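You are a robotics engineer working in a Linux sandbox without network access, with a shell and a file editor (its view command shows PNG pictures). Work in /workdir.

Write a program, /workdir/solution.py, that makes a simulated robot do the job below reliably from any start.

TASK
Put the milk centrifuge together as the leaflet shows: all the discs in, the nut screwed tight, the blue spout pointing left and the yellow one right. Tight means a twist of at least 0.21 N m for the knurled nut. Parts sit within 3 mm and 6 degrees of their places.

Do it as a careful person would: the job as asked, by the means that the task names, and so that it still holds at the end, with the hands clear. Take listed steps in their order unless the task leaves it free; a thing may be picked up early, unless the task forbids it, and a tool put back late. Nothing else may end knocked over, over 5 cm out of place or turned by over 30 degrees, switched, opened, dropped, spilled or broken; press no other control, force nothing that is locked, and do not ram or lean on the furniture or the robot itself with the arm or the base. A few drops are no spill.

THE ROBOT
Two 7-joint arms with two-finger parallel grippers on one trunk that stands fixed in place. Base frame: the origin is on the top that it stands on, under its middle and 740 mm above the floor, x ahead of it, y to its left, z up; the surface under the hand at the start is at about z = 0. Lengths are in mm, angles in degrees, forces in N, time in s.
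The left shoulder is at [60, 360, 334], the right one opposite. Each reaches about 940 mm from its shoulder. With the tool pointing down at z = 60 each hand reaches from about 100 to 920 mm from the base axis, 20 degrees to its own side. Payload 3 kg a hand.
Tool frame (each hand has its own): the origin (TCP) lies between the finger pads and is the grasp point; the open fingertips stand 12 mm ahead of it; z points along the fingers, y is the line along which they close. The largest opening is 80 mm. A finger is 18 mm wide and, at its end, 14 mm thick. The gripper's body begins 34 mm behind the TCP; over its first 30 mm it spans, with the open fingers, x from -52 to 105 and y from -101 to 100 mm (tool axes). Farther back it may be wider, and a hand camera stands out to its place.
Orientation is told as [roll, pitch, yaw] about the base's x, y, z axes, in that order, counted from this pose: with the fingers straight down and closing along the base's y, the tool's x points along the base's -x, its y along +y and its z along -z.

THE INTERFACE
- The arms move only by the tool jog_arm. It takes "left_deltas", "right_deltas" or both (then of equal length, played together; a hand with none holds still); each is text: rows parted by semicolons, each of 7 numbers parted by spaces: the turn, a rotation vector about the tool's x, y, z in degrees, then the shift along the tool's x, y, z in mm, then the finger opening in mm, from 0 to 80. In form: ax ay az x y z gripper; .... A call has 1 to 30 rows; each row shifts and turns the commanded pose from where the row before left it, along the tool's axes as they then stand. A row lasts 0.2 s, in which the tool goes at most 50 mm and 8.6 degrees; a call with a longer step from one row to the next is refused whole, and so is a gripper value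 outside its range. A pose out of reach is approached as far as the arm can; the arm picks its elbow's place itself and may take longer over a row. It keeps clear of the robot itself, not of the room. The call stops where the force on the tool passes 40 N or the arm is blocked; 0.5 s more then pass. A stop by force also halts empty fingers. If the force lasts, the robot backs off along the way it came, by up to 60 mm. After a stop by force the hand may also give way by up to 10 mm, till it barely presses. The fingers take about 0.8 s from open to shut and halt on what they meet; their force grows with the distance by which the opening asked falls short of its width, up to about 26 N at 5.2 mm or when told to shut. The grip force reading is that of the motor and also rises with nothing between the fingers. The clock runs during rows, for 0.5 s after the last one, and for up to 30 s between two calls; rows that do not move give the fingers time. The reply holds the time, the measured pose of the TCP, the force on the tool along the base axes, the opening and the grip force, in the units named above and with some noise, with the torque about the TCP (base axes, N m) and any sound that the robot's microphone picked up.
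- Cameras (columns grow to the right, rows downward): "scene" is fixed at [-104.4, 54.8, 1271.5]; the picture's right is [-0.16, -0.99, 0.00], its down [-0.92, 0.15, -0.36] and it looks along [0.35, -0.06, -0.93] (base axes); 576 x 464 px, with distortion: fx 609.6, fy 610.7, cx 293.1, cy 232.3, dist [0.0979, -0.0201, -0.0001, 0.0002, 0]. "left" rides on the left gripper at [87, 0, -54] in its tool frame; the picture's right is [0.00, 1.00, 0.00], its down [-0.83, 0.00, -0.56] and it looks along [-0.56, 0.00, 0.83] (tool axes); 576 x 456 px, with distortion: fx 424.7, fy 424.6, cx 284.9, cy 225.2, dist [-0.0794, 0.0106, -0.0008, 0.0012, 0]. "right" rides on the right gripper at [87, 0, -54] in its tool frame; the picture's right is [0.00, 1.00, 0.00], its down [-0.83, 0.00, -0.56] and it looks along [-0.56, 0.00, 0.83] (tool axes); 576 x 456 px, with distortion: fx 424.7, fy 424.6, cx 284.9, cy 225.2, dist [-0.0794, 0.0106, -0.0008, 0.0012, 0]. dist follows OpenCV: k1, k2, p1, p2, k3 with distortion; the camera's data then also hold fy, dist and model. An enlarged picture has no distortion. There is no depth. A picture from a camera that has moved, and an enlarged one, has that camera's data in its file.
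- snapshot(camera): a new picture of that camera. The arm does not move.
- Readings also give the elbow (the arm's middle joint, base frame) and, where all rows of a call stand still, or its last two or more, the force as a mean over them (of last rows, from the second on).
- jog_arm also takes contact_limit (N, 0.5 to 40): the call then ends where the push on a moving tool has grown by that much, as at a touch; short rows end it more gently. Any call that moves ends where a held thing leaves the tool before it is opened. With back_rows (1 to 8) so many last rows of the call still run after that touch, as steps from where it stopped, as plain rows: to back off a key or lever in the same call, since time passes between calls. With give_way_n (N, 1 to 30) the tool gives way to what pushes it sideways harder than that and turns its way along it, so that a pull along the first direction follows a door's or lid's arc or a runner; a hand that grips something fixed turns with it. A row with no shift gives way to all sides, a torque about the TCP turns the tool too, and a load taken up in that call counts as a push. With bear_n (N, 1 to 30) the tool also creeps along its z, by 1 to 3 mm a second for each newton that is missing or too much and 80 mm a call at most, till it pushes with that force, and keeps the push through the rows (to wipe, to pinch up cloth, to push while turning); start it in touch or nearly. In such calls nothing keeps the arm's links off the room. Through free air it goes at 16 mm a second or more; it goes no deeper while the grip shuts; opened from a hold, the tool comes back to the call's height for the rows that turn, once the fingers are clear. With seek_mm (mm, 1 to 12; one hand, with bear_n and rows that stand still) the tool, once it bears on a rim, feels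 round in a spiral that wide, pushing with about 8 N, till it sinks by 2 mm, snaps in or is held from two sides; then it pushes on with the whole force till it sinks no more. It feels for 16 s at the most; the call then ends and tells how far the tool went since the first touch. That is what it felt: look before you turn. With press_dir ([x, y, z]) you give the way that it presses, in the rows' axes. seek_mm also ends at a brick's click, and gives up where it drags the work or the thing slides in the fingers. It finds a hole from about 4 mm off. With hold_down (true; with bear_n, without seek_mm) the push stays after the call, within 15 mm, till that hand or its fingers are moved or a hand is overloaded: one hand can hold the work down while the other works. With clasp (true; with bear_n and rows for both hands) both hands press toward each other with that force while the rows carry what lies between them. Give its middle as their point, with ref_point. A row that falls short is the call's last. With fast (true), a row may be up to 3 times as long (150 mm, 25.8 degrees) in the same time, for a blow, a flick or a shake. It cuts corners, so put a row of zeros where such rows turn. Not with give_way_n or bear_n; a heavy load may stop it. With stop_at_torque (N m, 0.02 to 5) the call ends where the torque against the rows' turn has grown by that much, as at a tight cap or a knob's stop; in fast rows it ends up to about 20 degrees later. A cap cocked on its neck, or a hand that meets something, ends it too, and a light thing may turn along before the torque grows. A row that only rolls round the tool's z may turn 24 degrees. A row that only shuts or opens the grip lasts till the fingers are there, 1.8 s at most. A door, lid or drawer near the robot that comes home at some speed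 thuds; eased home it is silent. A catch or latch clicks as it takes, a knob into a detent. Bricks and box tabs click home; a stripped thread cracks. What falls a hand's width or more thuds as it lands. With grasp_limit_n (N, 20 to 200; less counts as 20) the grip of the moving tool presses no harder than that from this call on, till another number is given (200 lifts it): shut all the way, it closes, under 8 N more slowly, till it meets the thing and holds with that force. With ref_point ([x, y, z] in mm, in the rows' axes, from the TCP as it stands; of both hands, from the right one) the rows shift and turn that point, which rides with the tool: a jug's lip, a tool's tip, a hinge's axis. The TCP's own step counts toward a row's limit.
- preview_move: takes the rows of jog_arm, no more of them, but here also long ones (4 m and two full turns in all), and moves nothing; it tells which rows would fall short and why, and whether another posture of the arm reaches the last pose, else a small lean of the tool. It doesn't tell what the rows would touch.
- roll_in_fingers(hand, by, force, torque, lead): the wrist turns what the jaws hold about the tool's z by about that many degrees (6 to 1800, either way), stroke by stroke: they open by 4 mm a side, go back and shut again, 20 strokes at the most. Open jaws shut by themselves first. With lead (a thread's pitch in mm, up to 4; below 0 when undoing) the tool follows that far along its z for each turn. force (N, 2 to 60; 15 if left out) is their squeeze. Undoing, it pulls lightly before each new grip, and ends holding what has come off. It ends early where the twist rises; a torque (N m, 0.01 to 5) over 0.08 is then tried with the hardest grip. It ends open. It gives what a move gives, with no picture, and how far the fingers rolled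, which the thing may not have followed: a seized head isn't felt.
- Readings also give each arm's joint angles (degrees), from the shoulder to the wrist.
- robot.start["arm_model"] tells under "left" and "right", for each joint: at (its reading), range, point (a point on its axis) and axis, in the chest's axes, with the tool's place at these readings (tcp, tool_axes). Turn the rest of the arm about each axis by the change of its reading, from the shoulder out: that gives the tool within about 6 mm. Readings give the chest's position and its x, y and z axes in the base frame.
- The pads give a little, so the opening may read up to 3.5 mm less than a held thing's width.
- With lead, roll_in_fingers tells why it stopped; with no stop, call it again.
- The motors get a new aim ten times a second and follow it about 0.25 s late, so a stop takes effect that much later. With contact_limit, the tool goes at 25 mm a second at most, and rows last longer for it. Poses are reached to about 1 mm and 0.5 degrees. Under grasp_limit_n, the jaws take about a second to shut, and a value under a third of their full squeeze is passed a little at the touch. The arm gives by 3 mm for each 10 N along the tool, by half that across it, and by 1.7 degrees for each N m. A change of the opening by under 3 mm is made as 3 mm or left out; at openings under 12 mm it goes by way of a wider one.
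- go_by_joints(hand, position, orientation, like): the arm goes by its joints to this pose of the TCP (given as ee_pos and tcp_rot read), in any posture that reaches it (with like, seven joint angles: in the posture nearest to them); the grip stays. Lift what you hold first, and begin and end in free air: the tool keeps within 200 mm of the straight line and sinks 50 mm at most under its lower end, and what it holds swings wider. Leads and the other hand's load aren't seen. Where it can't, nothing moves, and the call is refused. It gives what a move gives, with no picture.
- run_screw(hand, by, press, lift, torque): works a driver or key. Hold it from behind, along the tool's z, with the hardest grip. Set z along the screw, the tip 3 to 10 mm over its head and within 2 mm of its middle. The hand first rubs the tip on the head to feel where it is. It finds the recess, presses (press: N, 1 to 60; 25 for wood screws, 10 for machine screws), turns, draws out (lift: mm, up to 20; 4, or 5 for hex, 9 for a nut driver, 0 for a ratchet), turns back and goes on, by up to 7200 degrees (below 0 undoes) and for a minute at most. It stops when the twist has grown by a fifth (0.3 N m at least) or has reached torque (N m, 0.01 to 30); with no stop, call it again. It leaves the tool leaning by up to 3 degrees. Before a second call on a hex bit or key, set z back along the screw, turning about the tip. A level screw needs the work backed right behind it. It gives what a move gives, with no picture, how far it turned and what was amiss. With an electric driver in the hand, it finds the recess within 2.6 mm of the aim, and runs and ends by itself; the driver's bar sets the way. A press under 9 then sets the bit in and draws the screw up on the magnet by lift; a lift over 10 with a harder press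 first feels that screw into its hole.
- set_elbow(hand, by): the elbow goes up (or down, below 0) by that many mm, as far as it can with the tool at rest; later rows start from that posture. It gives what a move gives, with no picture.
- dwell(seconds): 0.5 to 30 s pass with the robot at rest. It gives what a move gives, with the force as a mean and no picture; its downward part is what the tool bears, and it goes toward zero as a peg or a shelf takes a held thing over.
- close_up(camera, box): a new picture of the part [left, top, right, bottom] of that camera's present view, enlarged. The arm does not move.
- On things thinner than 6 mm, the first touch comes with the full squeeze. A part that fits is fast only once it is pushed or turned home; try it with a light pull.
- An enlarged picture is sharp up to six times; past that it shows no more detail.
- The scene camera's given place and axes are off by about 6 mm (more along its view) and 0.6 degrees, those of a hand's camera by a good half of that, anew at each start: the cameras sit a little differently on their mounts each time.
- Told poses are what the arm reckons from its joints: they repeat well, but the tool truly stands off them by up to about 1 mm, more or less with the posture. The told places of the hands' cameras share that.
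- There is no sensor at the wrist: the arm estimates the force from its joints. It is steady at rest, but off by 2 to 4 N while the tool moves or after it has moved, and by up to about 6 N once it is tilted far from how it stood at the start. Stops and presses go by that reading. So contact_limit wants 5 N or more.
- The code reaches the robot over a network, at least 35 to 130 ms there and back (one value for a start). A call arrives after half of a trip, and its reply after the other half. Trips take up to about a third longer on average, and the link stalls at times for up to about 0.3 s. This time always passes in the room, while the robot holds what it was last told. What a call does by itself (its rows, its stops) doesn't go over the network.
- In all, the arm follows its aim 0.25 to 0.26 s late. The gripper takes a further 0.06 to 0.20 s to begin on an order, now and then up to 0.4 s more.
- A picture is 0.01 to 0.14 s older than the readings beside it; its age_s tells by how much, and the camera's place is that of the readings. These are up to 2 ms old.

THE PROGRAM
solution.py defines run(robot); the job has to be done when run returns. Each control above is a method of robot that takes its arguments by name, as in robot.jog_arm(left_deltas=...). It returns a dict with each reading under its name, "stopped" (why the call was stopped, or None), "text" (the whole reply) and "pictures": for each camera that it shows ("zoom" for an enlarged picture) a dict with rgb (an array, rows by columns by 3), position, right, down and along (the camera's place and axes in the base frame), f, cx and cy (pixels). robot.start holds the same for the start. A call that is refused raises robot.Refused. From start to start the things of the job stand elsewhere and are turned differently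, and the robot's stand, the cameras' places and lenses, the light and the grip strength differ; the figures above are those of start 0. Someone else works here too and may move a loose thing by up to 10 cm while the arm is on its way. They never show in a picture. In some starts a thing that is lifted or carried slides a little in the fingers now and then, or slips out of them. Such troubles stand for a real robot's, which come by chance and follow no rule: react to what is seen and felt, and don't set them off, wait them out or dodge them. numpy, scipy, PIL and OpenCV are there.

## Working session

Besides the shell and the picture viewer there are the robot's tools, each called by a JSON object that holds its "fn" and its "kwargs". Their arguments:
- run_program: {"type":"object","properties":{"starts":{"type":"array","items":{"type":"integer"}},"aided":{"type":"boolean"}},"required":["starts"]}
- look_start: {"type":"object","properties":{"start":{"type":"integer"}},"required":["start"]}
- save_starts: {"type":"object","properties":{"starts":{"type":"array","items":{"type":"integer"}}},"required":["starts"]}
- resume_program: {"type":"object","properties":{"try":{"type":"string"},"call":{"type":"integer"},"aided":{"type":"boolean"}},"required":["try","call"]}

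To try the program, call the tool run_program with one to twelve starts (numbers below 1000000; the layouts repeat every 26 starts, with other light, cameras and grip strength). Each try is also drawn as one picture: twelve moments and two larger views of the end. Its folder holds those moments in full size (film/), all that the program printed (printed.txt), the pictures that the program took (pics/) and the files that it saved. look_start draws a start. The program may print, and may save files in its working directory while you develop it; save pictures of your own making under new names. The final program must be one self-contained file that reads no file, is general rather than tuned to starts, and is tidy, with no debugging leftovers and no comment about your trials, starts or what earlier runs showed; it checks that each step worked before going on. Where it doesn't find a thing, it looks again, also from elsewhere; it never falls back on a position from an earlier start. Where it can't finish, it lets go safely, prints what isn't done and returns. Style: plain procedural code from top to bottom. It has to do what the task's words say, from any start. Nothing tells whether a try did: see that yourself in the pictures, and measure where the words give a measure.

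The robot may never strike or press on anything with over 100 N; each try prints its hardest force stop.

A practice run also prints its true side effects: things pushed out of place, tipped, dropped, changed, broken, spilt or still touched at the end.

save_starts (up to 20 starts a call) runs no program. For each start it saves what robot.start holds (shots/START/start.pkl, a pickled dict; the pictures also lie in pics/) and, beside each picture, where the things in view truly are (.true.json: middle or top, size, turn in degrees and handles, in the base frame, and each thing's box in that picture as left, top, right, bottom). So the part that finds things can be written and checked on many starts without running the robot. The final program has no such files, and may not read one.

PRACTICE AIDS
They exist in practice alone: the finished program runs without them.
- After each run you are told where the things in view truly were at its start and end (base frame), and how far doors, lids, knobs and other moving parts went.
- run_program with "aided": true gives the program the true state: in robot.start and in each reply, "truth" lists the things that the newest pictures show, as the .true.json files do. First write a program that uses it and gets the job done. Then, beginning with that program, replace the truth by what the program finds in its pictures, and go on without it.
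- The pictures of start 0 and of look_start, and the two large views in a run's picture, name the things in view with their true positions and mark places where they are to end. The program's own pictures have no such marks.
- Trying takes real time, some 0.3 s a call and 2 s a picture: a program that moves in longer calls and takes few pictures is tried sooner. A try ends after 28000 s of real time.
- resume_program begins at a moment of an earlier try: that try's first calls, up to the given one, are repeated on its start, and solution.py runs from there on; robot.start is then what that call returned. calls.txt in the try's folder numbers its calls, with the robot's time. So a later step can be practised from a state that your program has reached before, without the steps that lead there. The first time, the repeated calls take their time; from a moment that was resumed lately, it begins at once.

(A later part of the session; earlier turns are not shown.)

```bash
cd /workdir; ls; wc -l src/*.py; cat ed.py; cat build.py; cat final.py; cat sm.sh
```

```text
__pycache__
ba0.py
ba1.py
build.py
cal0.pkl
e60.py
e61.py
e62.py
e63.py
e64.py
ed.py
exp.py
final.py
final_out.py
hard.pkl
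kin.py
lab.py
look1.py
look2.py
mini.py
mont.py
notes.txt
nut.pkl
off.py
pics
prof.py
refine.py
runs
shots
show.py
sm.sh
solution.py
src
src_023
src_028
src_035
src_036b
src_037
src_041
start0
t1.py
t10.py
t11.py
t12.py
t13.py
t14.py
t15.py
t16.py
t17.py
t18.py
t19.py
t2.py
t20.py
t21.py
t22.py
t23.py
t24.py
t25.py
t26.py
t27.py
t28.py
t29.py
t3.py
t30.py
t31.py
t32.py
t33.py
t34.py
t35.py
t36.py
t37.py
t38.py
t39.py
t4.py
t40.py
t41.py
t42.py
t43.py
t44.py
t45.py
t46.py
t47.py
t48.py
t49.py
t5.py
t50.py
t51.py
t52.py
t53.py
t54.py
t55.py
t56.py
t57.py
t58.py
t59.py
t6.py
t60.py
t61.py
t62.py
t63.py
t64.py
t65.py
t66.py
t67.py
t68.py
t69.py
t7.py
t70.py
t71.py
t8.py
t9.py
t_survey.py
tap81.pkl
tl.py
v
x1.py
x2.py
x3.py
x4.py
x5.py
x6.py
x7.py
x_oracle.py
    95 src/a_head.py
   151 src/b_parts.py
   220 src/c_arm.py
   154 src/d_vision.py
   217 src/e_survey.py
   182 src/f_motion.py
   147 src/g_task.py
   547 src/h_pick.py
   384 src/i_place.py
   105 src/z_dev.py
  2202 total
import glob
def sub(old,new):
    fs=[f for f in sorted(glob.glob('src/*.py')) if old in open(f).read()]
    assert len(fs)==1 and open(fs[0]).read().count(old)==1,(fs,old)
    s=open(fs[0]).read();open(fs[0],'w').write(s.replace(old,new))
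def between(a,b,new):
    fs=[f for f in sorted(glob.glob('src/*.py')) if a in open(f).read() and 'z_dev' not in f]
    assert len(fs)==1,(fs,a)
    s=open(fs[0]).read();i=s.index(a);j=s.index(b,i) if b else len(s);open(fs[0],'w').write(s[:i]+new+s[j:])
"""build.py [stop_after] [run call]: writes the development solution.py"""
import sys,pickle,glob
s=''.join(open(f).read() for f in sorted(glob.glob('src/*.py')))
a=sys.argv[1:]
s+='\n\nSTOP_AFTER = %d\n'%(int(a[0]) if a else 99)
if len(a)>1:
    st=pickle.load(open(glob.glob(f'runs/{a[1]}*/log.pkl')[0],'rb'))['states']
    s+='RESUME = (%d, %r)\n'%(int(a[2]),st[int(a[2])])
else: s+='RESUME = None\n'
open('solution.py','w').write(s)
"""final.py [out]: writes the program without the development lines"""
import sys,glob,re
out=[]
for f in sorted(glob.glob('src/*.py')):
    if 'z_dev' in f: continue
    t=''.join(l for l in open(f) if not re.match(r'\s*(note|note_reply|remember)\(',l))
    out.append(t.strip('\n'))
s='\n\n\n'.join(out)+'\n'
compile(s,'x','exec')
for i,l in enumerate(s.split('\n')):
    if len(l)>120: print('long',i+1,len(l),l[:80])
print(len(s.split('\n')),'lines')
open(sys.argv[1] if sys.argv[1:] else 'final_out.py','w').write(s)
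#!/bin/bash
# short account of a run
grep -E "SETBACK|WRONG|SOUND|firm|aside|end gaps|make room|moved|search|tipped|touch|pulled|pressed|tower|calibrated|STOPPED|Traceback|Error" runs/$1/notes.txt | grep -v "torque grew" | cut -c1-${2:-150}
```

```bash
cd /workdir; cat src/a_head.py src/b_parts.py src/c_arm.py
```

```text
"""Puts the milk centrifuge together.

The hand cameras are calibrated on the bolted-down machine, the table is surveyed, and then each
part in turn is measured from close by, picked up, measured again in the fingers, lowered onto
the machine by touch and checked where it sits. Lengths are in mm, angles in degrees.
"""
from contextlib import suppress
from itertools import product
from types import SimpleNamespace as Record

import cv2
import numpy as np
from scipy.spatial.transform import Rotation

HANDS = ('left', 'right')
OTHER = {'left': 'right', 'right': 'left'}
X, Y, Z = np.eye(3)

# What the program knows at the moment; run() fills it.
now = Record()


# ---------------------------------------------------------------- geometry

def turn(axis, degrees):
    """Rotation matrices about a base axis (0, 1 or 2)."""
    a = np.radians(np.asarray(degrees, float))
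    i, j = (axis + 1) % 3, (axis + 2) % 3
    R = np.zeros(a.shape + (3, 3))
    R[..., axis, axis] = 1
    R[..., i, i] = R[..., j, j] = np.cos(a)
    R[..., j, i] = np.sin(a)
    R[..., i, j] = -np.sin(a)
    return R


def spin(vector):
    return Rotation.from_rotvec(vector, degrees=True).as_matrix()


def spin_of(R):
    return Rotation.from_matrix(R).as_rotvec(degrees=True)


def pose(place, R=np.eye(3)):
    T = np.eye(4)
    T[:3, :3], T[:3, 3] = R, place
    return T


def apply(T, points):
    return np.asarray(points, float) @ T[:3, :3].T + T[:3, 3]


def raised(T, height):
    return pose(T[:3, 3] + height * Z, T[:3, :3])


def heading(degrees):
    return turn(2, degrees)[..., 0]


def yaw_of(T):
    return np.degrees(np.arctan2(T[1, 0], T[0, 0]))


def tilt_of(T):
    return np.degrees(np.arccos(min(T[2, 2], 1.0)))


def lying(T):
    return T[2, 2] < 0.7


def wrap(degrees, period=360):
    return (degrees + period / 2) % period - period / 2


def length(v):
    return np.linalg.norm(v, axis=-1)


def unit(v):
    return v / (length(v)[..., None] + 1e-12)


def standing(posts, bottom=-200):
    """Upright posts (x, y, radius, top, bottom) from their first four numbers."""
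    return np.column_stack([posts, np.full(len(posts), bottom, float)])


def apart(A, B):
    """The level distance between two poses."""
    return length(A[:2, 3] - B[:2, 3])



# ---------------------------------------------------------------- the parts

CORNERS = np.array([(x, y, z) for x in (-1, 1) for y in (-1, 1) for z in (-1, 1)], float)
BAR_EDGES = np.array([(a, b) for a in range(8) for b in range(a) if length(CORNERS[a] - CORNERS[b]) == 2])


def bar(middle, slope, half, taper=0.0, coat=0.0):
    """A spout, handle or sheet that runs along x: a box, with a coat that rounds it off."""
    T, corners = pose(middle, turn(1, slope)), CORNERS * half
    corners[:, 1] -= taper * CORNERS[:, 0] * CORNERS[:, 1]
    return Record(pose=T, half=np.array(half), taper=taper, coat=coat, corners=apply(T, corners))


def shape(colour, patch, profile, bars=()):
    """A turned part, from its section as (radius, height) corners.

    Its colour shows from above on the patch: a circle (radius, height), or else some points.
    """
    profile, patch = np.array(profile, float), np.array(patch, float)
    if patch.ndim == 1:
        patch = patch[0] * heading(np.arange(0, 360, 45)) + patch[1] * Z
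    radius, height = profile.max(0)
    solid = np.zeros((int(height * 4) + 8, int(radius * 4) + 4), np.uint8)
    cv2.fillPoly(solid, [np.round(profile * 4 + (0, 5)).astype(np.int32)], 1)
    skin = np.vstack([r * heading(np.arange(0, 360, 15)) + z * Z for r, z in profile] + [b.corners for b in bars])
    return Record(colour=colour, patch=patch, profile=profile, bars=bars, radius=radius, height=height, skin=skin,
                  solid=cv2.erode(solid, np.ones((3, 3))) > 0)


SPOUT = bar((75, 0, 23.5), 6, (28, 10.9, 6.8), 1.4)
PARTS = {
    'machine': shape('green', (25, 72), [
        (0, 0), (52, 0), (52, 66), (44.4, 72), (44.4, 76.8), (41, 78.6), (41, 72), (10, 72), (10, 81.6),
        (5, 81.6), (5, 156), (3.2, 158), (0, 158)]),
    'base': shape('grey', (20, 10), [
        (5.4, 0), (36, 0), (36, 6), (29.5, 6), (29.5, 8.6), (28, 10), (9.5, 10), (9.5, 54), (7.5, 56),
        (5.4, 56)]),
    'ring': shape('red', (32.7, 8), [(30, 1), (35.5, 1), (35.5, 7.3), (30.2, 7.3)]),
    'cone': shape('black', (21, 9), [
        (10, 0), (28, 0), (28, 1.6), (17, 12.8), (13.2, 12.8), (13.2, 46), (11.6, 47.5), (10, 47.5)]),
    'disc': shape('grey', (20, 11), [(29, 0), (29, 2.4), (18, 13.4), (13.6, 13.4), (13.6, 11), (17, 11)]),
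    'brass disc': shape('gold', (23, 9), [
        (29, 0), (29, 2.6), (18, 13.6), (18, 22), (13.6, 22), (13.6, 11), (17, 11)]),
    'hood': shape('grey', (14, 52), [
        (5.4, 40), (36, 0), (36, 30), (22, 42), (22, 51), (20.8, 52), (5.4, 52)]),
    'nut': shape('gold', (10, 14), [(5.2, 0), (15.5, 0), (14.6, 12.9), (13.65, 14), (5.3, 14), (5.1, 13.9)]),
    'blue spout': shape('blue', (47, 52), [
        (45.4, -1), (48.6, -1), (48.6, 50.5), (46.4, 50.7), (45.4, 49.2)], [SPOUT]),
    'yellow spout': shape('gold', (47, 38), [
        (41.4, -1), (44.5, -1), (44.5, 4.6), (48.6, 4.6), (48.6, 36.5), (46.4, 36.7), (45.4, 35.2), (45.4, 8),
        (41.4, 8)], [SPOUT]),
    'chamber': shape('grey', (22, 18), [
        (41.4, -1), (44.5, -1), (44.5, 4.6), (48.6, 4.6), (48.6, 40.5), (46.4, 40.7), (45.4, 39.2), (45.4, 17),
        (3, 17), (3, 31), (0, 31), (0, 14), (45.4, 14), (45.4, 8), (41.4, 8)]),
    'float': shape('red', (15, 16), [(4, 0), (23, 0), (24.8, 2), (24.8, 14), (22.9, 16), (6, 16), (4, 14)]),
    'tank': shape('grey', (28, 11), [
        (7.5, 0), (44.5, 0), (44.5, 5), (48.2, 5), (48.2, 9), (68.2, 31.2), (75, 72), (71.2, 72), (65, 33.8),
        (44.8, 10.8), (10.8, 10.8), (10.8, 23), (8.7, 23), (7.5, 21)]),
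    'tap': shape('dark', [(x, 0, 75) for x in (-16, -8, 8, 16)] + [(0, 0, z) for z in (8, 15, 30, 45, 60)], [
        (0, 0), (6.6, 0), (6.6, 10.5), (10, 10.5), (10, 14.4), (3.7, 14.4), (3.7, 68), (0, 68)],
                 [bar((0, 0, 74), 0, (18.9, 3.7, 4), coat=3)]),
    'tube': shape('blue', (0, 0), [(0, 0), (0, 1)], [SPOUT]),
    'leaflet': shape('grey', (0, 0), [(0, 0), (0, 1)], [bar((69.5, 0, 133.5), -62.5, (150.5, 210, 0.1))]),
}
ORDER = ['base', 'ring', 'cone'] + ['disc'] * 7 + [
    'brass disc', 'hood', 'nut', 'blue spout', 'yellow spout', 'chamber', 'float', 'tank', 'tap']
ON_PEG = 18.3  # the height of a disc's rim while it sits on a peg of the board
LEAD, STROKE, TIGHT = 1.5, 220, 0.3  # the nut's thread, one turn of the wrist, the twist (N m) to be reached
TAP_HOME, TAP_LENGTH = 196, 82
# The tap on its side, with its handle flat on the table or standing on one end.
FLAT, PROPPED = (pose(height * Z - 35 * Y, turn(0, slope) @ turn(2, roll)) @ pose(-75 * Z) for height, slope, roll in (
    (6.3, 93.5, 0), (21.5, 78.5, 90)))
# The tilts at which the other parts can come to lie and then look different.
TUMBLES = {'base': (119,), 'cone': (108, 180), 'disc': (180,), 'brass disc': (120, 180), 'hood': (90, 180),
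           'nut': (90,), 'blue spout': (90,), 'yellow spout': (90, 180), 'chamber': (90, 180), 'float': (90,)}

# How a part is held: the fingertips' height over its foot and distance from its axis, the lean of
# the wall there, the width between the pads, and how much wider the fingers come to it.
# Then, on the machine: the height of its foot, and the height where its foot meets the guide.
FIELDS = ('tips', 'out', 'lean', 'width', 'spare', 'seat', 'entry')
HANDLING = {name: Record(**dict(zip(FIELDS, values))) for name, *values in [
    ('base', 35, 0, 0, 19, 21, 82, 158),
    ('ring', 1.6, 32.75, 0, 5.5, 16, 87.6, 92),
    ('cone', 26, 0, 0, 26.4, 20, 92, 138),
    ('disc', -1.5, 0, 0, 58, 12, 95.2, 139.5),
    ('brass disc', 14.5, 0, 0, 36, 18, 119.5, 139.5),
    ('hood', 43, 0, 0, 44, 18, 96, 118),
    ('nut', 2, 0, 0, 32, 16, 148, 158),
    ('blue spout', 36, 46.9, 0, 3.4, 16, 72, 79),
    ('yellow spout', 23, 46.9, 0, 3.4, 16, 118, 124),
    ('chamber', 27, 46.9, 0, 3.4, 16, 150, 156),
    ('float', 7, 0, 0, 50, 16, 168, 182),
    ('tank', 56, 70.7, 8, 2.6, 17, 186, 192),
    ('tap', 67, 0, 0, 14, 20, 203, 209)]}


def inside(part, points):
    """Which points, given in the part's own frame, lie within it."""
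    rows, columns = part.solid.shape
    row = np.clip(points[..., 2] * 4 + 5.5, 0, rows - 1).astype(int)
    column = np.minimum(np.hypot(points[..., 0], points[..., 1]) * 4 + 0.5, columns - 1).astype(int)
    within = part.solid[row, column]
    for piece in part.bars:
        local = apply(np.linalg.inv(piece.pose), points)
        beyond = np.abs(local) + piece.taper * local[..., :1] / piece.half[0] * Y - piece.half
        within |= length(np.maximum(beyond, 0)) + np.minimum(beyond.max(-1), 0) < piece.coat - 0.3
    return within


def hidden(part, points, eye):
    """Which points the part hides from the eye; all in the part's own frame."""
    middle, size = part.height / 2 * Z, np.hypot(part.radius, part.height / 2)
    size = max([size] + [length(piece.corners - middle).max() + piece.coat for piece in part.bars])
    rays = unit(eye - points)
    first = np.maximum(((middle - points) * rays).sum(-1) - size, 0.8)
    steps = first[:, None] + np.arange(0, 2 * size, 1.3)
    return inside(part, points[:, None] + steps[..., None] * rays[:, None]).any(1)


def outline(part, eye):
    """Points on the edges that the eye sees of a part, and the edges' directions there."""
    points, directions, lines = [], [], []
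    for (r, z), (r2, z2) in zip(part.profile, np.roll(part.profile, -1, 0)):
        if r > 0:
            angles = np.linspace(0, 360, int(np.clip(2.2 * r, 16, 72)), endpoint=False)
            points.append(r * heading(angles) + z * Z)
            directions.append(heading(angles + 90))
        if z2 > z + 5 and r > 0:
            cosine = (r + (r - r2) / (z2 - z) * (z - eye[2])) / (length(eye[:2]) + 1e-6)
            for side in (-1, 1) if abs(cosine) < 1 else ():
                out = heading(np.degrees(np.arctan2(eye[1], eye[0]) + side * np.arccos(cosine)))
                lines.append((r * out + z * Z, r2 * out + z2 * Z))
    for piece in part.bars:
        for a, b in piece.corners[BAR_EDGES]:
            aside = unit(np.cross(a - eye, b - a))
            aside *= piece.coat * np.sign(aside @ (a - piece.pose[:3, 3]))
            lines.append((a + aside, b + aside))
    for a, b in lines:
        count = int(np.clip(length(b - a) / 3, 2, 24))
        points.append(a + (b - a) * ((np.arange(count) + 0.5) / count)[:, None])
        directions.append(np.tile(unit(b - a), (count, 1)))
    points, directions = np.vstack(points), np.vstack(directions)
    seen = ~hidden(part, points, eye)
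    if part is PARTS['tap']:
        # Black all over, it shows nothing but its contour.
        rays = unit(points - eye)
        behind, aside = points + 100 * rays, 2 * unit(np.cross(rays, directions))
        seen &= ~(hidden(part, behind + aside, eye) & hidden(part, behind - aside, eye))
    return points[seen], directions[seen]

# ---------------------------------------------------------------- the arms

DOWN = np.diag([-1.0, 1.0, -1.0])
MIRROR = {'right': np.eye(3), 'left': np.diag([1.0, -1.0, 1.0])}
SHOULDER = np.array([60.0, -360.0, 334.0])
UPPER_ARM, FOREARM, WRIST = np.array([[82.5, 0, 316], [-82.5, 0, 384], [-88, 0, 207]])
RESTING = np.array([-15.0, -28, 0, 105, 0, 103, -15])
FINGER_AHEAD, PALM = 12.0, 32.0  # from the tool's origin to the fingertips, and back to the gripper's body
PADS = 7 * Z  # where the pads bear on a part, in the tool's frame

# Balls (link, x, y, z, radius) that cover an arm; link 6 is the tool.
BALLS = np.array(
    [(1, 0, y, 0, 58) for y in (-70, 0, 70)]
    + [(0, 0, y, -70, 56) for y in (-35, 35)]
    + [(2, x, 0, z, 62) for x, z in ((0, 90), (0, 170), (30, 240))]
    + [(3, 0, y, 0, 60) for y in (-55, 55)]
    + [(4, 0, 0, z, 58) for z in (-290, -220)]
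    + [(4, 0, y, z, 40) for y in (-80, 80) for z in (-140, -70)]
    + [(4, 0, y, 0, 52) for y in (-75, 0, 75)]
    + [(6, 0, 0, z, 47) for z in (-245, -200, -160, -125)]
    + [(6, 0, y, -120, 26) for y in (-72, 72)]
    + [(6, 0, y, z, 23) for y in (-80, -48, -16, 16, 48, 80) for z in (-55, -85)]
    + [(6, -34, y, z, 18) for y in (-12, 12) for z in (-55, -80)]
    + [(6, 88, y, -56, 19) for y in (-6, 6)] + [(6, 52, 0, -78, 14)], float)
NEAR_BALLS, FAR_BALLS = slice(0, 8), slice(12, None)
# Posts of which the robot keeps clear: its two feet and its mast.
ROBOT_POSTS = standing([(x, y, r, top) for y in (-360, 360)
                        for x, r, top in ((60, 88, 250), (60, 104, 160), (-20, 110, 140))]
                       + [(-45, 0, 60, 1300), (0, 0, 75, 120)])


def pointing(yaw, pitch=0.0):
    """The tool's axes with the fingers down; a pitch swings them toward the camera's side."""
    return turn(2, yaw) @ turn(1, pitch) @ DOWN


def links(hand, q):
    """The origins and axes of the seven links for joint angles q (..., 7)."""
    q = np.asarray(q, float)
    R = [turn(2, q[..., 0])]
    for k in range(1, 7):
        R.append(R[-1] @ turn(1 if k % 2 else 2, q[..., k]))
    shoulder = np.broadcast_to(SHOULDER, q.shape[:-1] + (3,))
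    elbow = shoulder + R[2] @ UPPER_ARM
    wrist = elbow + R[3] @ FOREARM
    origins = [shoulder, shoulder, shoulder, elbow, wrist, wrist, wrist + R[5] @ WRIST]
    M = MIRROR[hand]
    return np.stack(origins, -2) @ M, M @ np.stack(R, -3) @ M


def tool_at(hand, q):
    origins, axes = links(hand, q)
    return pose(origins[6], axes[6])


def postures(hand, T, last=np.arange(-204.0, 116, 5)):
    """All joint angles that put the tool at T, for the given angles of the last joint."""
    M = MIRROR[hand]
    R6 = M @ T[:3, :3] @ M @ turn(2, -last)
    reach = M @ T[:3, 3] - R6 @ WRIST - SHOULDER
    a, b = length(UPPER_ARM), length(FOREARM)
    bend = np.arctan2(UPPER_ARM[0], UPPER_ARM[2]) - np.arctan2(FOREARM[0], FOREARM[2])
    found = []
    with np.errstate(invalid='ignore'):
        q4 = np.degrees(np.arccos((length(reach) ** 2 - a * a - b * b) / (2 * a * b)) + bend)
        d4, d6 = turn(1, -q4) @ UPPER_ARM + FOREARM, np.einsum('nji,nj->ni', R6, reach)
        twist = np.arcsin(-d6[:, 1] / d4[:, 0])
    for q5 in (twist, np.copysign(np.pi, twist) - twist):
        q6 = np.arctan2(d4[:, 0] * np.cos(q5), d4[:, 2]) - np.arctan2(d6[:, 0], d6[:, 2])
        q5, q6 = np.degrees(q5), wrap(np.degrees(q6) - 80) + 80
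        R3 = R6 @ turn(1, -q6) @ turn(2, -q5) @ turn(1, -q4)
        for s in (1, -1):
            shoulder = [np.arctan2(s * R3[:, 1, 2], s * R3[:, 0, 2]),
                        s * np.arccos(np.clip(R3[:, 2, 2], -1, 1)),
                        np.arctan2(s * R3[:, 2, 1], -s * R3[:, 2, 0])]
            found.append(np.column_stack([*np.degrees(shoulder), q4, q5, q6, last]))
    q = np.vstack(found)
    return q[slack(q) > 0.5]


def slack(q):
    """How far the joints are from their ends."""
    return np.minimum(q - now.limits[:, 0], now.limits[:, 1] - q).min(-1)


def arm_balls(hand, q, extra=np.zeros((0, 4))):
    """The middles and radii of the balls round an arm and round what rides on its tool."""
    table = np.vstack([BALLS, np.column_stack([np.full(len(extra), 6), extra])])
    origins, axes = links(hand, q)
    link = table[:, 0].astype(int)
    middles = origins[..., link, :] + np.einsum('...kij,kj->...ki', axes[..., link, :, :], table[:, 1:4])
    return middles, table[:, 4]


def finger_balls(opening):
    return np.array([(x, side * (opening / 2 + y), z, r) for side in (-1, 1) for x in (-4.5, 4.5)
                     for y, z, r in ((4, 7, 5), (10, 7, 5), (7, -2, 7), (12, -14, 8), (18, -26, 9))])


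def hand_balls(T, opening):
    """The middles and radii of balls round a hand at that pose, with some berth round its body."""
    balls = np.vstack([BALLS[BALLS[:, 0] == 6, 1:] + (0, 0, 0, 6), finger_balls(opening)])
    return apply(T, balls[:, :3]), balls[:, 3]


def post_gaps(middles, radii, posts):
    """The least gap between any ball and any upright post (x, y, radius, top, bottom)."""
    middles, posts = middles.astype(np.float32), posts.astype(np.float32)
    side = np.hypot(middles[..., 0, None] - posts[:, 0], middles[..., 1, None] - posts[:, 1]) - posts[:, 2]
    above = np.maximum(middles[..., 2, None] - posts[:, 3], posts[:, 4] - middles[..., 2, None])
    gap = np.hypot(np.maximum(side, 0), np.maximum(above, 0)) + np.minimum(np.maximum(side, above), 0)
    return (gap.min(-1) - radii).min(-1)


def ball_gaps(middles, radii, others, other_radii):
    gap = length(middles[..., :, None, :] - others[..., None, :, :]) - other_radii
    return (gap.min(-1) - radii).min(-1)


def robot_gap(hand, middles, radii, other):
    """The least gap between an arm and the rest of the robot, with the other arm's joints given."""
    far, far_radii = middles[..., FAR_BALLS, :], radii[FAR_BALLS]
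    extra = np.array([(0, y, -10, 26) for y in (-48, 0, 48)])
    if now.held and now.held.hand != hand:
        extra = np.vstack([extra, load_balls(now.held.name, now.held.grip)])
    others = arm_balls(OTHER[hand], other, extra)
    return np.minimum.reduce([
        ball_gaps(far, far_radii, middles[..., NEAR_BALLS, :], radii[NEAR_BALLS]) - 14,
        ball_gaps(middles[..., 5:, :], radii[5:], *others) - 14,
        post_gaps(middles[..., 6:, :], radii[6:], ROBOT_POSTS)])


def room_gap(middles, radii, posts):
    """The least gap between balls and the walls, the leaflet and the given posts."""
    gap = post_gaps(middles, radii, posts)
    for planes in now.solids:
        outside = (middles @ planes[:, :3].T - planes[:, 3]).max(-1)
        gap = np.minimum(gap, (outside - radii).min(-1))
    return gap


def gaps(hand, q, extra, posts, other=None):
    """For each posture: its gaps to the robot, to the room and to the table top."""
    middles, radii = arm_balls(hand, q, extra)
    moving, moving_radii = middles[..., 6:, :], radii[6:]
    other = joints(OTHER[hand]) if other is None else other
    return np.stack([robot_gap(hand, middles, radii, other), room_gap(moving, moving_radii, posts),
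                     (moving[..., 2] - moving_radii).min(-1)], -1)


def way(hand, goal, extra, posts):
    """Postures that lead from the present one to the goal in straight joint moves, or None.

    The way keeps a wide berth, and stays above all loose things, except near its two ends.
    """
    ends = np.array([joints(hand), goal])
    end_gaps, end_tools = gaps(hand, ends, extra, posts), links(hand, ends)[0][:, 6]
    note(*['   end gaps', end_gaps.ravel()] * int(end_gaps[:, 1].min() < 0))

    def clear(a, b):
        q = np.linspace(a, b, int(np.abs(b - a).max() / 2.5) + 2)
        tools = links(hand, q)[0][:, 6]
        ramps = end_gaps - (1, 3, 3) + length(tools[:, None] - end_tools)[..., None] * (0.03, 0.1, 0.25)
        need = np.minimum(ramps.min(1), (8, 30, 105))
        return all(np.all(gaps(hand, q[k::3], extra, posts) >= need[k::3]) for k in range(min(3, len(q))))

    def shortened(route):
        short = [route[0]]
        while len(route) > 1:
            far = next(k for k in range(len(route) - 1, 0, -1) if k == 1 or clear(route[0], route[k]))
            short.append(route[far])
            route = route[far:]
        return short[1:]

    def above(q, height):
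        options = postures(hand, raised(tool_at(hand, q), height), q[6] + np.arange(-12.0, 13, 3))
        return options[length(options - q).argmin()] if len(options) else q

    if clear(*ends):
        return [goal]
    for height in (60, 130, 220, 320):
        top = end_tools[:, 2].min() + height
        route = [ends[0], *(above(q, max(top - p[2], 20)) for q, p in zip(ends, end_tools)), goal]
        if all(clear(a, b) for a, b in zip(route, route[1:])):
            return shortened(route)

    # Two trees of postures grow from the ends until they see each other.
    trees, parents = [[ends[0]], [goal]], [[None], [None]]
    low = np.maximum(ends.min(0) - (40, 40, 40, 60, 60, 50, 30), now.limits[:, 0] + 4)
    high = np.minimum(ends.max(0) + (40, 40, 40, 15, 60, 50, 30), now.limits[:, 1] - 4)
    for step in range(1500):
        side = step % 2
        aim = now.dice.uniform(low, high)
        near = length(np.array(trees[side]) - aim).argmin()
        start = trees[side][near]
        new = start + (aim - start) * min(1, now.dice.uniform(15, 70) / length(aim - start))
        if not clear(start, new):
            continue
        trees[side].append(new)
        parents[side].append(near)
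        match = length(np.array(trees[1 - side]) - new).argmin()
        if clear(new, trees[1 - side][match]):
            halves = [[], []]
            for s, k in ((side, len(trees[side]) - 1), (1 - side, match)):
                while k is not None:
                    halves[s].append(trees[s][k])
                    k = parents[s][k]
            return shortened(halves[0][::-1] + halves[1])
    return None


def pieces(hand, a, b):
    """Splits a joint move until the tool's path is nearly straight in each piece."""
    path = links(hand, np.linspace(a, b, 15))[0][:, 6]
    line = np.linspace(path[0], path[-1], 15)
    if length(path - line).max() < 130 and path[:, 2].min() > line[:, 2].min() - 30:
        return [b]
    return pieces(hand, a, (a + b) / 2) + pieces(hand, (a + b) / 2, b)
```

```bash
cd /workdir; cat src/d_vision.py src/e_survey.py
```

```text
# ---------------------------------------------------------------- seeing

def nudge(x):
    """The small motion of six numbers: a shift and a turn."""
    return pose(x[:3], spin(x[3:6]))


def told_pose(picture):
    axes = np.column_stack([picture['right'], picture['down'], picture['along']])
    return pose(picture['position'], Rotation.from_matrix(axes).as_matrix())


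def view_of(camera, picture):
    """A picture without distortion, with its edges and with the pixels that fingers leave free."""
    lens = np.array([[picture['f'], 0, picture['cx']], [0, picture.get('fy', picture['f']), picture['cy']],
                     [0, 0, 1]], float)
    rgb = np.asarray(picture['rgb'], np.float32)
    maps = cv2.initUndistortRectifyMap(lens, np.array(picture.get('dist', np.zeros(5)), float), None, lens,
                                       rgb.shape[1::-1], cv2.CV_32FC1)
    rgb = np.maximum(cv2.remap(rgb, *maps, cv2.INTER_CUBIC, borderMode=cv2.BORDER_REPLICATE), 0)
    soft = cv2.GaussianBlur(12 * np.sqrt(rgb + 8), (0, 0), 0.8)
    dx, dy = cv2.Sobel(soft, cv2.CV_32F, 1, 0, scale=1 / 8), cv2.Sobel(soft, cv2.CV_32F, 0, 1, scale=1 / 8)
    slopes = np.dstack([(dx * dx).sum(2), (dx * dy).sum(2), (dy * dy).sum(2)])
    grain = np.sqrt(np.percentile(slopes[..., 0] + slopes[..., 2], 35))
    free = np.pad(np.ones(np.array(rgb.shape[:2]) - 6, np.uint8), 3)
    # The camera's place is taken from the tool's reading, by which the hand is also moved.
    T = pose(tool(camera)[:3, 3], (told_pose(picture) @ np.linalg.inv(now.mounts[camera]))[:3, :3])
    view = Record(camera=camera, rgb=rgb, lens=lens, tool=T, told=T @ now.mounts[camera], slopes=slopes,
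                  faint=1.5 + 1.5 * grain, free=free)
    to_camera, half = np.linalg.inv(eye_of(view)) @ T, now.reading[camera + '_width'] / 2
    for side in (-1, 1):
        finger = [(x, side * (half + y), z) for x in (-11.5, 11.5)
                  for y, z in ((-1.5, 14), (16, 14), (17, -4), (27, -20), (-1.5, -20))]
        hull = cv2.convexHull(np.round(pixels(view, apply(to_camera, finger))).astype(np.int32))
        cv2.fillConvexPoly(free, hull, 0)
    return view


def eye_of(view):
    """The pose of the camera that took a view."""
    return view.told @ now.corrections[view.camera]


def pixels(view, points):
    """Where points that are given in the camera's frame show in its picture."""
    image = points @ view.lens.T
    return image[..., :2] / np.maximum(image[..., 2:], 1)


def sample(image, places):
    places = np.clip(places, -9, 9999).astype(np.float32)
    return cv2.remap(image, places.reshape(len(places), -1, 2), None, cv2.INTER_LINEAR).reshape(
        places.shape[:-1] + image.shape[2:])


def edge_strength(view, slopes, nx, ny):
    """How surely (0 to 1) there is an edge that runs across the direction (nx, ny)."""
    across = slopes[..., 0] * nx * nx + 2 * slopes[..., 1] * nx * ny + slopes[..., 2] * ny * ny
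    strength = np.sqrt(np.maximum(4 * across - 3 * (slopes[..., 0] + slopes[..., 2]), 0))
    return strength ** 2 / (strength + view.faint) / (strength + view.faint / 2)


def edges_near(view, places, normals, offsets):
    """The strongest edges along each normal: their offsets in pixels and their strengths."""
    track = places[:, None] + offsets[:, None] * normals[:, None]
    sure = edge_strength(view, sample(view.slopes, track), normals[:, :1], normals[:, 1:])
    rise = cv2.GaussianBlur((sure / (1.001 - sure)).astype(np.float32), (5, 1), 1)
    before, here, after = rise[:, :-2], rise[:, 1:-1], rise[:, 2:]
    peak = (here > before) & (here >= after) & (sample(view.free, track[:, 1:-1]) > 0)
    where = offsets[1:-1] + 0.25 * (after - before) / np.maximum(2 * here - before - after, 1e-6)
    weight = np.where(peak, here / (1 + here), 0)
    best = np.argsort(-weight, 1)[:, :8]
    return np.take_along_axis(np.where(peak, where, 0), best, 1), np.take_along_axis(weight, best, 1)


def seen_edges(view, part, T, covers):
    """The edge points of a part (posed in the camera's frame) that show, with their normals."""
    eye = np.linalg.inv(T)[:3, 3]
    points, directions = outline(part, eye)
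    for cover, C in covers:
        to_cover = np.linalg.inv(C) @ eye_of(view)
        seen = ~hidden(cover, apply(to_cover @ T, points), to_cover[:3, 3])
        points, directions = points[seen], directions[seen]
    if len(points) == 0:
        return points, points[:, :2]
    places = pixels(view, apply(T, points))
    along = unit(pixels(view, apply(T, points + 0.1 * directions)) - places)
    seen = sample(view.free, places) > 0
    return points[seen], along[seen, ::-1] * (1, -1)


def match(views, part, placing, spread, covers=()):
    """Lays a part's edges over those of the views.

    placing(x, view) is the part's pose in the view's camera frame for the unknowns x, which lie
    about as far from zero as spread says. Covers (part, pose) may hide it. Gives x and the share
    of the edges that the pictures bear out.
    """
    spread = np.array(spread, float)
    x, support = np.zeros(len(spread)), 0.0
    for share, blurs in ((1, (2.5, 1.5)), (0.25, (1.5, 1.0, 0.7)), (0.03, (0.7, 0.6))):
        sights = []
        for view in views:
            points, normals = seen_edges(view, part, placing(x, view), covers)
            if len(points) > 10:
                places = [pixels(view, apply(placing(x + step, view), points))
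                          for step in np.vstack([0 * x, np.diag(spread) / 50])]
                slope = ((np.array(places[1:]) - places[0]) * normals).sum(-1).T * 50
                sights.append((view, places[0], normals, slope))
        if not sights:
            return x, 0.0
        slope = np.vstack([sight[3] for sight in sights], dtype=np.float32)
        reach = int(min(2 * share * np.median(length(slope)), 60)) + 5
        offsets = np.arange(-reach, reach + 0.1, 0.5, dtype=np.float32)
        where, weight = map(np.vstack, zip(*(edges_near(*sight[:3], offsets) for sight in sights)))
        rows = np.arange(len(slope))
        tries = share * now.dice.normal(size=(1500 if share > 0.1 else 20, len(x)))
        tries[0] = 0
        for blur in blurs:
            pull, target = np.zeros((2, len(rows), len(offsets)), np.float32)
            for place, strength in zip(where.T[..., None], weight.T[..., None]):
                near = strength * np.exp(-0.5 * ((offsets - place) / blur) ** 2)
                pull, target = np.maximum(near, pull), np.where(near > pull, place, target)
            pull[:, [0, -1]] = 0
            for _ in range(4):
                bins = np.clip(np.float32(2 * tries) @ slope.T + 2 * reach + 0.5, 0, len(offsets) - 1).astype(np.int16)
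                supports = pull[rows, bins].mean(1)
                order = np.argsort(0.004 * length(tries + x / spread) ** 2 - supports)[:40]
                best, support, bins = tries[order[0]], supports[order[0]], bins[order]
                weighted = (150 / len(rows) * pull[rows, bins])[..., None] * slope
                tries = np.linalg.solve(
                    np.swapaxes(weighted, 1, 2) @ slope + np.eye(len(x)),
                    ((weighted * target[rows, bins][..., None]).sum(1) - x / spread)[..., None])[..., 0]
        x = x + best * spread
    return x, support


def locate(views, name, guess, spread, covers=(), axes=np.eye(3), pivot=np.zeros(3)):
    """A part's pose near the guess, and how well the views bear it out.

    The spread holds three shifts and three turns, along the axes and about the pivot, a point in
    the part's own frame.
    """
    free = np.flatnonzero(spread)
    frame = pose(apply(guess, pivot), axes)

    def moved(x):
        return frame @ nudge(x @ np.eye(6)[free]) @ np.linalg.inv(frame) @ guess

    x, support = match(views, PARTS[name], lambda x, view: np.linalg.inv(eye_of(view)) @ moved(x),
                       np.array(spread)[free], covers)
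    return moved(x), support


# ---------------------------------------------------------------- finding things on the table

# Colours relative to the table top, as logarithms: red to green, blue to green, brightness.
COLOURS = [('grey', 0, 0, -0.2), ('grey', 0.03, -0.05, 0.5), ('black', 0.02, 0.02, -0.85),
           ('red', 0.6, -0.22, -0.1), ('red', 1.1, -0.15, -0.3), ('gold', 0.26, -0.72, -0.2),
           ('wood', 0.25, -0.36, 0), ('blue', -0.33, 0.31, -0.1), ('green', -0.28, -0.24, -0.25)]
CELL, CHART_CORNER, CHART_SIZE = 2.0, np.array([40.0, -860.0]), (390, 860)


def table_colour(views):
    return np.median(np.vstack([view.rgb[::8, ::8].reshape(-1, 3) for view in views]), 0)


def colour_mask(view, colour):
    """255 where a view has that colour; what is narrow and darker than its surroundings counts as dark."""
    if not hasattr(view, 'colours'):
        c = np.log((cv2.blur(view.rgb, (2, 2)) + 4) / (now.table[view.camera] + 4))
        c = np.dstack([c[..., 0] - c[..., 1], c[..., 2] - c[..., 1], c.mean(2)])
        distances = [length((c - np.float32(known[1:])) * np.float32((1, 1, 0.35))) for known in COLOURS]
        view.colours = np.argmin(distances, 0).astype(np.uint8)
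        around = cv2.morphologyEx(c[..., 2], cv2.MORPH_CLOSE, np.ones((35, 35)))
        view.dark = (c[..., 2] < np.minimum(around - 0.16, 0)) & (length(c[..., :2]) < 0.3)
    if colour == 'dark':
        return view.dark * np.uint8(255)
    return np.array([255 * (known[0] == colour) for known in COLOURS], np.uint8)[view.colours]


def edge_mask(view, direction):
    """How surely (0 to 255) an edge of about that direction in the picture lies at or next to each pixel."""
    if not hasattr(view, 'edges'):
        view.edges = [cv2.dilate(np.uint8(255 * edge_strength(view, view.slopes, -dy, dx)), np.ones((3, 3)))
                      for dx, dy, _ in heading(np.arange(0, 180, 15))]
    return view.edges[round(np.degrees(np.arctan2(direction[1], direction[0])) / 15) % 12]


def chart(views, points, mask):
    """For each place on the table: the mean of mask(view, index) at the points, set out from there."""
    total = np.zeros(CHART_SIZE[::-1] + (2,), np.float32)
    for view in views:
        eye = eye_of(view)
        rays = np.array([(u, v, 1) for u in (0, view.free.shape[1]) for v in (0, view.free.shape[0])])
        rays = rays @ np.linalg.inv(view.lens).T @ eye[:3, :3].T
        cells = (eye[:2, 3] + rays[:, :2] * eye[2, 3] / np.maximum(-rays[:, 2:], 0.2) - CHART_CORNER) / CELL
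        low, high = np.clip([cells.min(0), cells.max(0)], 0, CHART_SIZE).astype(int)
        free = 255 * view.free
        for index, point in enumerate(points if np.all(high > low) else ()):
            origin = point + [*(CHART_CORNER + CELL * low), 0] - eye[:3, 3]
            warp = view.lens @ eye[:3, :3].T @ np.column_stack([CELL * X, CELL * Y, origin])
            total[low[1]:high[1], low[0]:high[0]] += cv2.warpPerspective(
                cv2.merge([mask(view, index) & free, free]), warp, tuple(map(int, high - low)),
                flags=cv2.WARP_INVERSE_MAP | cv2.INTER_LINEAR)
    return total[..., 0] / np.maximum(total[..., 1], 0.8 * 255 * len(points) + 1)


def colour_chart(views, colour, points):
    masks = {id(view): colour_mask(view, colour) for view in views}
    return chart(views, points, lambda view, _: masks[id(view)])


def colour_share(views, colour, T, points):
    """How many of these points of a thing with that pose show in that colour, from 0 to 1."""
    right = seen = 0
    for view in views:
        places = pixels(view, apply(np.linalg.inv(eye_of(view)) @ T, points))
        right += (sample(colour_mask(view, colour), places) / 255 * sample(view.free, places)).sum()
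        seen += sample(view.free, places).sum()
    return right / max(seen, 1)


def rests(name):
    """The poses in which a part rests on the table or on its peg, but for its place and its turn."""
    return [np.eye(4)] + [FLAT] * (name == 'tap') + [pose(ON_PEG * Z)] * ('disc' in name)


def landings(name):
    """Further poses, in which it may lie on or against something after a fall."""
    if name == 'tap':
        return [PROPPED] + [pose(lift * Z, turn(0, slope)) @ FLAT for lift, slope in ((11, 18), (12, -18), (22, 0))]
    return [pose(height * Z) for height in (12, 30)] + [
        pose((8 + PARTS[name].radius * tilt / 60) * Z, spin(tilt * heading(angle)))
        for tilt in (15, 30) for angle in range(0, 360, 45)]


def laid(name, R):
    """The pose in which a part with those axes touches the table, with its middle over the origin."""
    part = PARTS[name]
    return pose([*(-part.height / 2 * R[:2, 2]), -(part.skin @ R[2]).min()], R)


def tumbles(name):
    """Further poses, on its side or upside down."""
    return [laid(name, turn(2, yaw) @ turn(0, tilt))
            for tilt in TUMBLES.get(name, ()) for yaw in (range(0, 360, 15) if tilt < 180 else [0])]


def at_rest(name, T):
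    return any(abs(T[2, 3] - rest[2, 3]) < 3 and length(T[2, :3] - rest[2, :3]) < 0.06 for rest in rests(name))


def proposals(views, name, poses):
    """Places for these poses at which the views show something like that part, best first."""
    part, found = PARTS[name], []
    if name == 'tap':
        poses = [pose(0 * Z, turn(2, yaw)) @ T for T in poses for yaw in range(0, 360 if tilt_of(T) else 180, 12)]
    for T in poses:
        points, directions = outline(part, apply(np.linalg.inv(T), (0.1, 0, 450)))
        chosen = np.abs(directions @ T[2, :3]) < 0.55
        if 'spout' in name:
            chosen &= length(points[:, :2]) < part.radius + 0.1
        chosen = now.dice.permutation(np.flatnonzero(chosen))[:45]
        points, directions = apply(T, points[chosen]), directions[chosen] @ T[:3, :3].T
        score = chart(views, points, lambda view, index: edge_mask(view, directions[index] @ view.told[:3, :3]))
        score *= np.minimum(colour_chart(views, part.colour, apply(T, part.patch)) + 0.3, 1)
        tops = np.argwhere((score == cv2.dilate(score, np.ones((9, 9)))) & (score > 0.15))
        found += [(score[j, i], pose([*(CHART_CORNER + CELL * np.array([i, j])), 0]) @ T) for j, i in tops]
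    return [T for _, T in sorted(found, key=lambda item: -item[0])]


def showing(views, name, T):
    """The views that show a good share of the part."""
    part = PARTS[name]
    rim = np.vstack([part.radius * heading(np.arange(0, 360, 30)) + z * Z for z in (0, part.height)])
    return [view for view in views
            if sample(view.free, pixels(view, apply(np.linalg.inv(eye_of(view)) @ T, rim))).mean() > 0.6]


def spout_yaw(views, name, T):
    """The way that a spout points, roughly, from its colour."""
    tube = PARTS[name].bars[0]
    top = apply(tube.pose, [(x, y, tube.half[2]) for x in (-10, 0, 10, 20) for y in (-8, 0, 8)])
    yaws = np.arange(0, 360, 3)
    shares = [colour_share(views, PARTS[name].colour, T @ pose(0 * Z, turn(2, yaw)), top) for yaw in yaws]
    return yaws[np.argmax(sum(np.roll(shares, k) for k in range(-2, 3)))]


def tower_near(T):
    """The machine and the wide parts on it, if they may hide something with that pose."""
    return [(PARTS[thing.name], thing.pose) for thing in now.stack
            if PARTS[thing.name].radius > 40 and apart(T, thing.pose) < 180]


def handicap(name, T):
    """How much better an unusual pose must be borne out; the wide parts look much alike both ways up."""
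    if at_rest(name, T):
        return 0
    if name == 'tap' or not lying(T):
        return 0.08
    return 0.14 if T[2, 2] < -0.9 and PARTS[name].radius > 30 else 0.04


def examine(views, name, guess):
    """A thing of that name near the guess, with a score for how well the views bear it out."""
    views = showing(views, name, guess)
    part = PARTS[name]
    if 'spout' in name and views:
        guess = guess @ pose(0 * Z, turn(2, spout_yaw(views, name, guess)))
    spread = [2, 2, 0, 0, 0, 5 if part.bars or lying(guess) else 0]
    if not at_rest(name, guess):
        spread[:5] = 3, 3, 6, 7, 7
    elif 'disc' in name and guess[2, 3] < ON_PEG - 5:
        spread[2:5] = 2.5, 7, 7
    T, support = locate(views, name, guess, spread, tower_near(guess), pivot=part.height / 2 * Z)
    if name == 'tap' and lying(T):
        support *= 1.3  # on its side, it merges with its shadow
    share = max((colour_share([view], part.colour, T, part.patch) for view in views), default=0)
    doubts = sum(other.name == name and apart(other.pose, T) < 15 for other in now.mistaken)
    score = (support * min(share + 0.3, 1) - handicap(name, guess)) * 0.75 ** doubts
    return Record(name=name, pose=T, support=support, score=score)


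def middle_of(thing):
    return apply(thing.pose, PARTS[thing.name].height / 2 * Z)[:2]


def overlaps(thing, others):
    return any(length(middle_of(other) - middle_of(thing))
               < 0.8 * max(PARTS[thing.name].radius, PARTS[other.name].radius, 25) for other in others)


def find(views, names, stances, near=None):
    """As many of the named things as the views show besides the known ones, anywhere or near a place."""
    options = []
    for name, stance in product(dict.fromkeys(names), stances):
        tried = []
        for T in proposals(views, name, stance(name)):
            guess = Record(name=name, pose=T)
            fresh = all(apart(T, other) > 8 or length((T - other)[2] * (7, 0, 0, 1)) > 5 for other in tried)
            if fresh and (near is None or length(middle_of(guess) - near) < 50) and could_be(guess):
                tried.append(T)
                options.append(examine(views, name, T))
            if len(tried) == 2 * names.count(name) + 4:
                break
    found = []
    for thing in sorted(options, key=lambda thing: -thing.score):
        wanted = names.count(thing.name) > sum(other.name == thing.name for other in found)
        if wanted and thing.score > 0.22 and not overlaps(thing, found) and could_be(thing):
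            found.append(thing)
    return found


def in_the_open(T):
    """Whether a place lies on the free part of the table."""
    behind, along, _ = apply(np.linalg.inv(now.leaflet), T[:3, 3])
    ahead, aside, _ = T[:3, 3] - now.machine[:3, 3]
    return (behind < 0 or abs(along) > 210) and ahead < 500 and abs(aside) < 640 and apart(T, now.machine) > 65


def could_be(thing):
    """Whether there is room for a thing where it seems to be."""
    if not in_the_open(thing.pose) or thing.pose[2, 3] < -5 or overlaps(thing, now.loose):
        return False
    fixed = np.vstack([now.fixtures, ROBOT_POSTS - (0, 0, 12, 0, 0)])
    if thing.name == 'tap':
        return room_gap(apply(thing.pose, np.arange(4, 80, 10)[:, None] * Z), 4, fixed) > 0
    return not lying(thing.pose) or room_gap(apply(thing.pose, PARTS[thing.name].skin), -8, fixed) > 0
```

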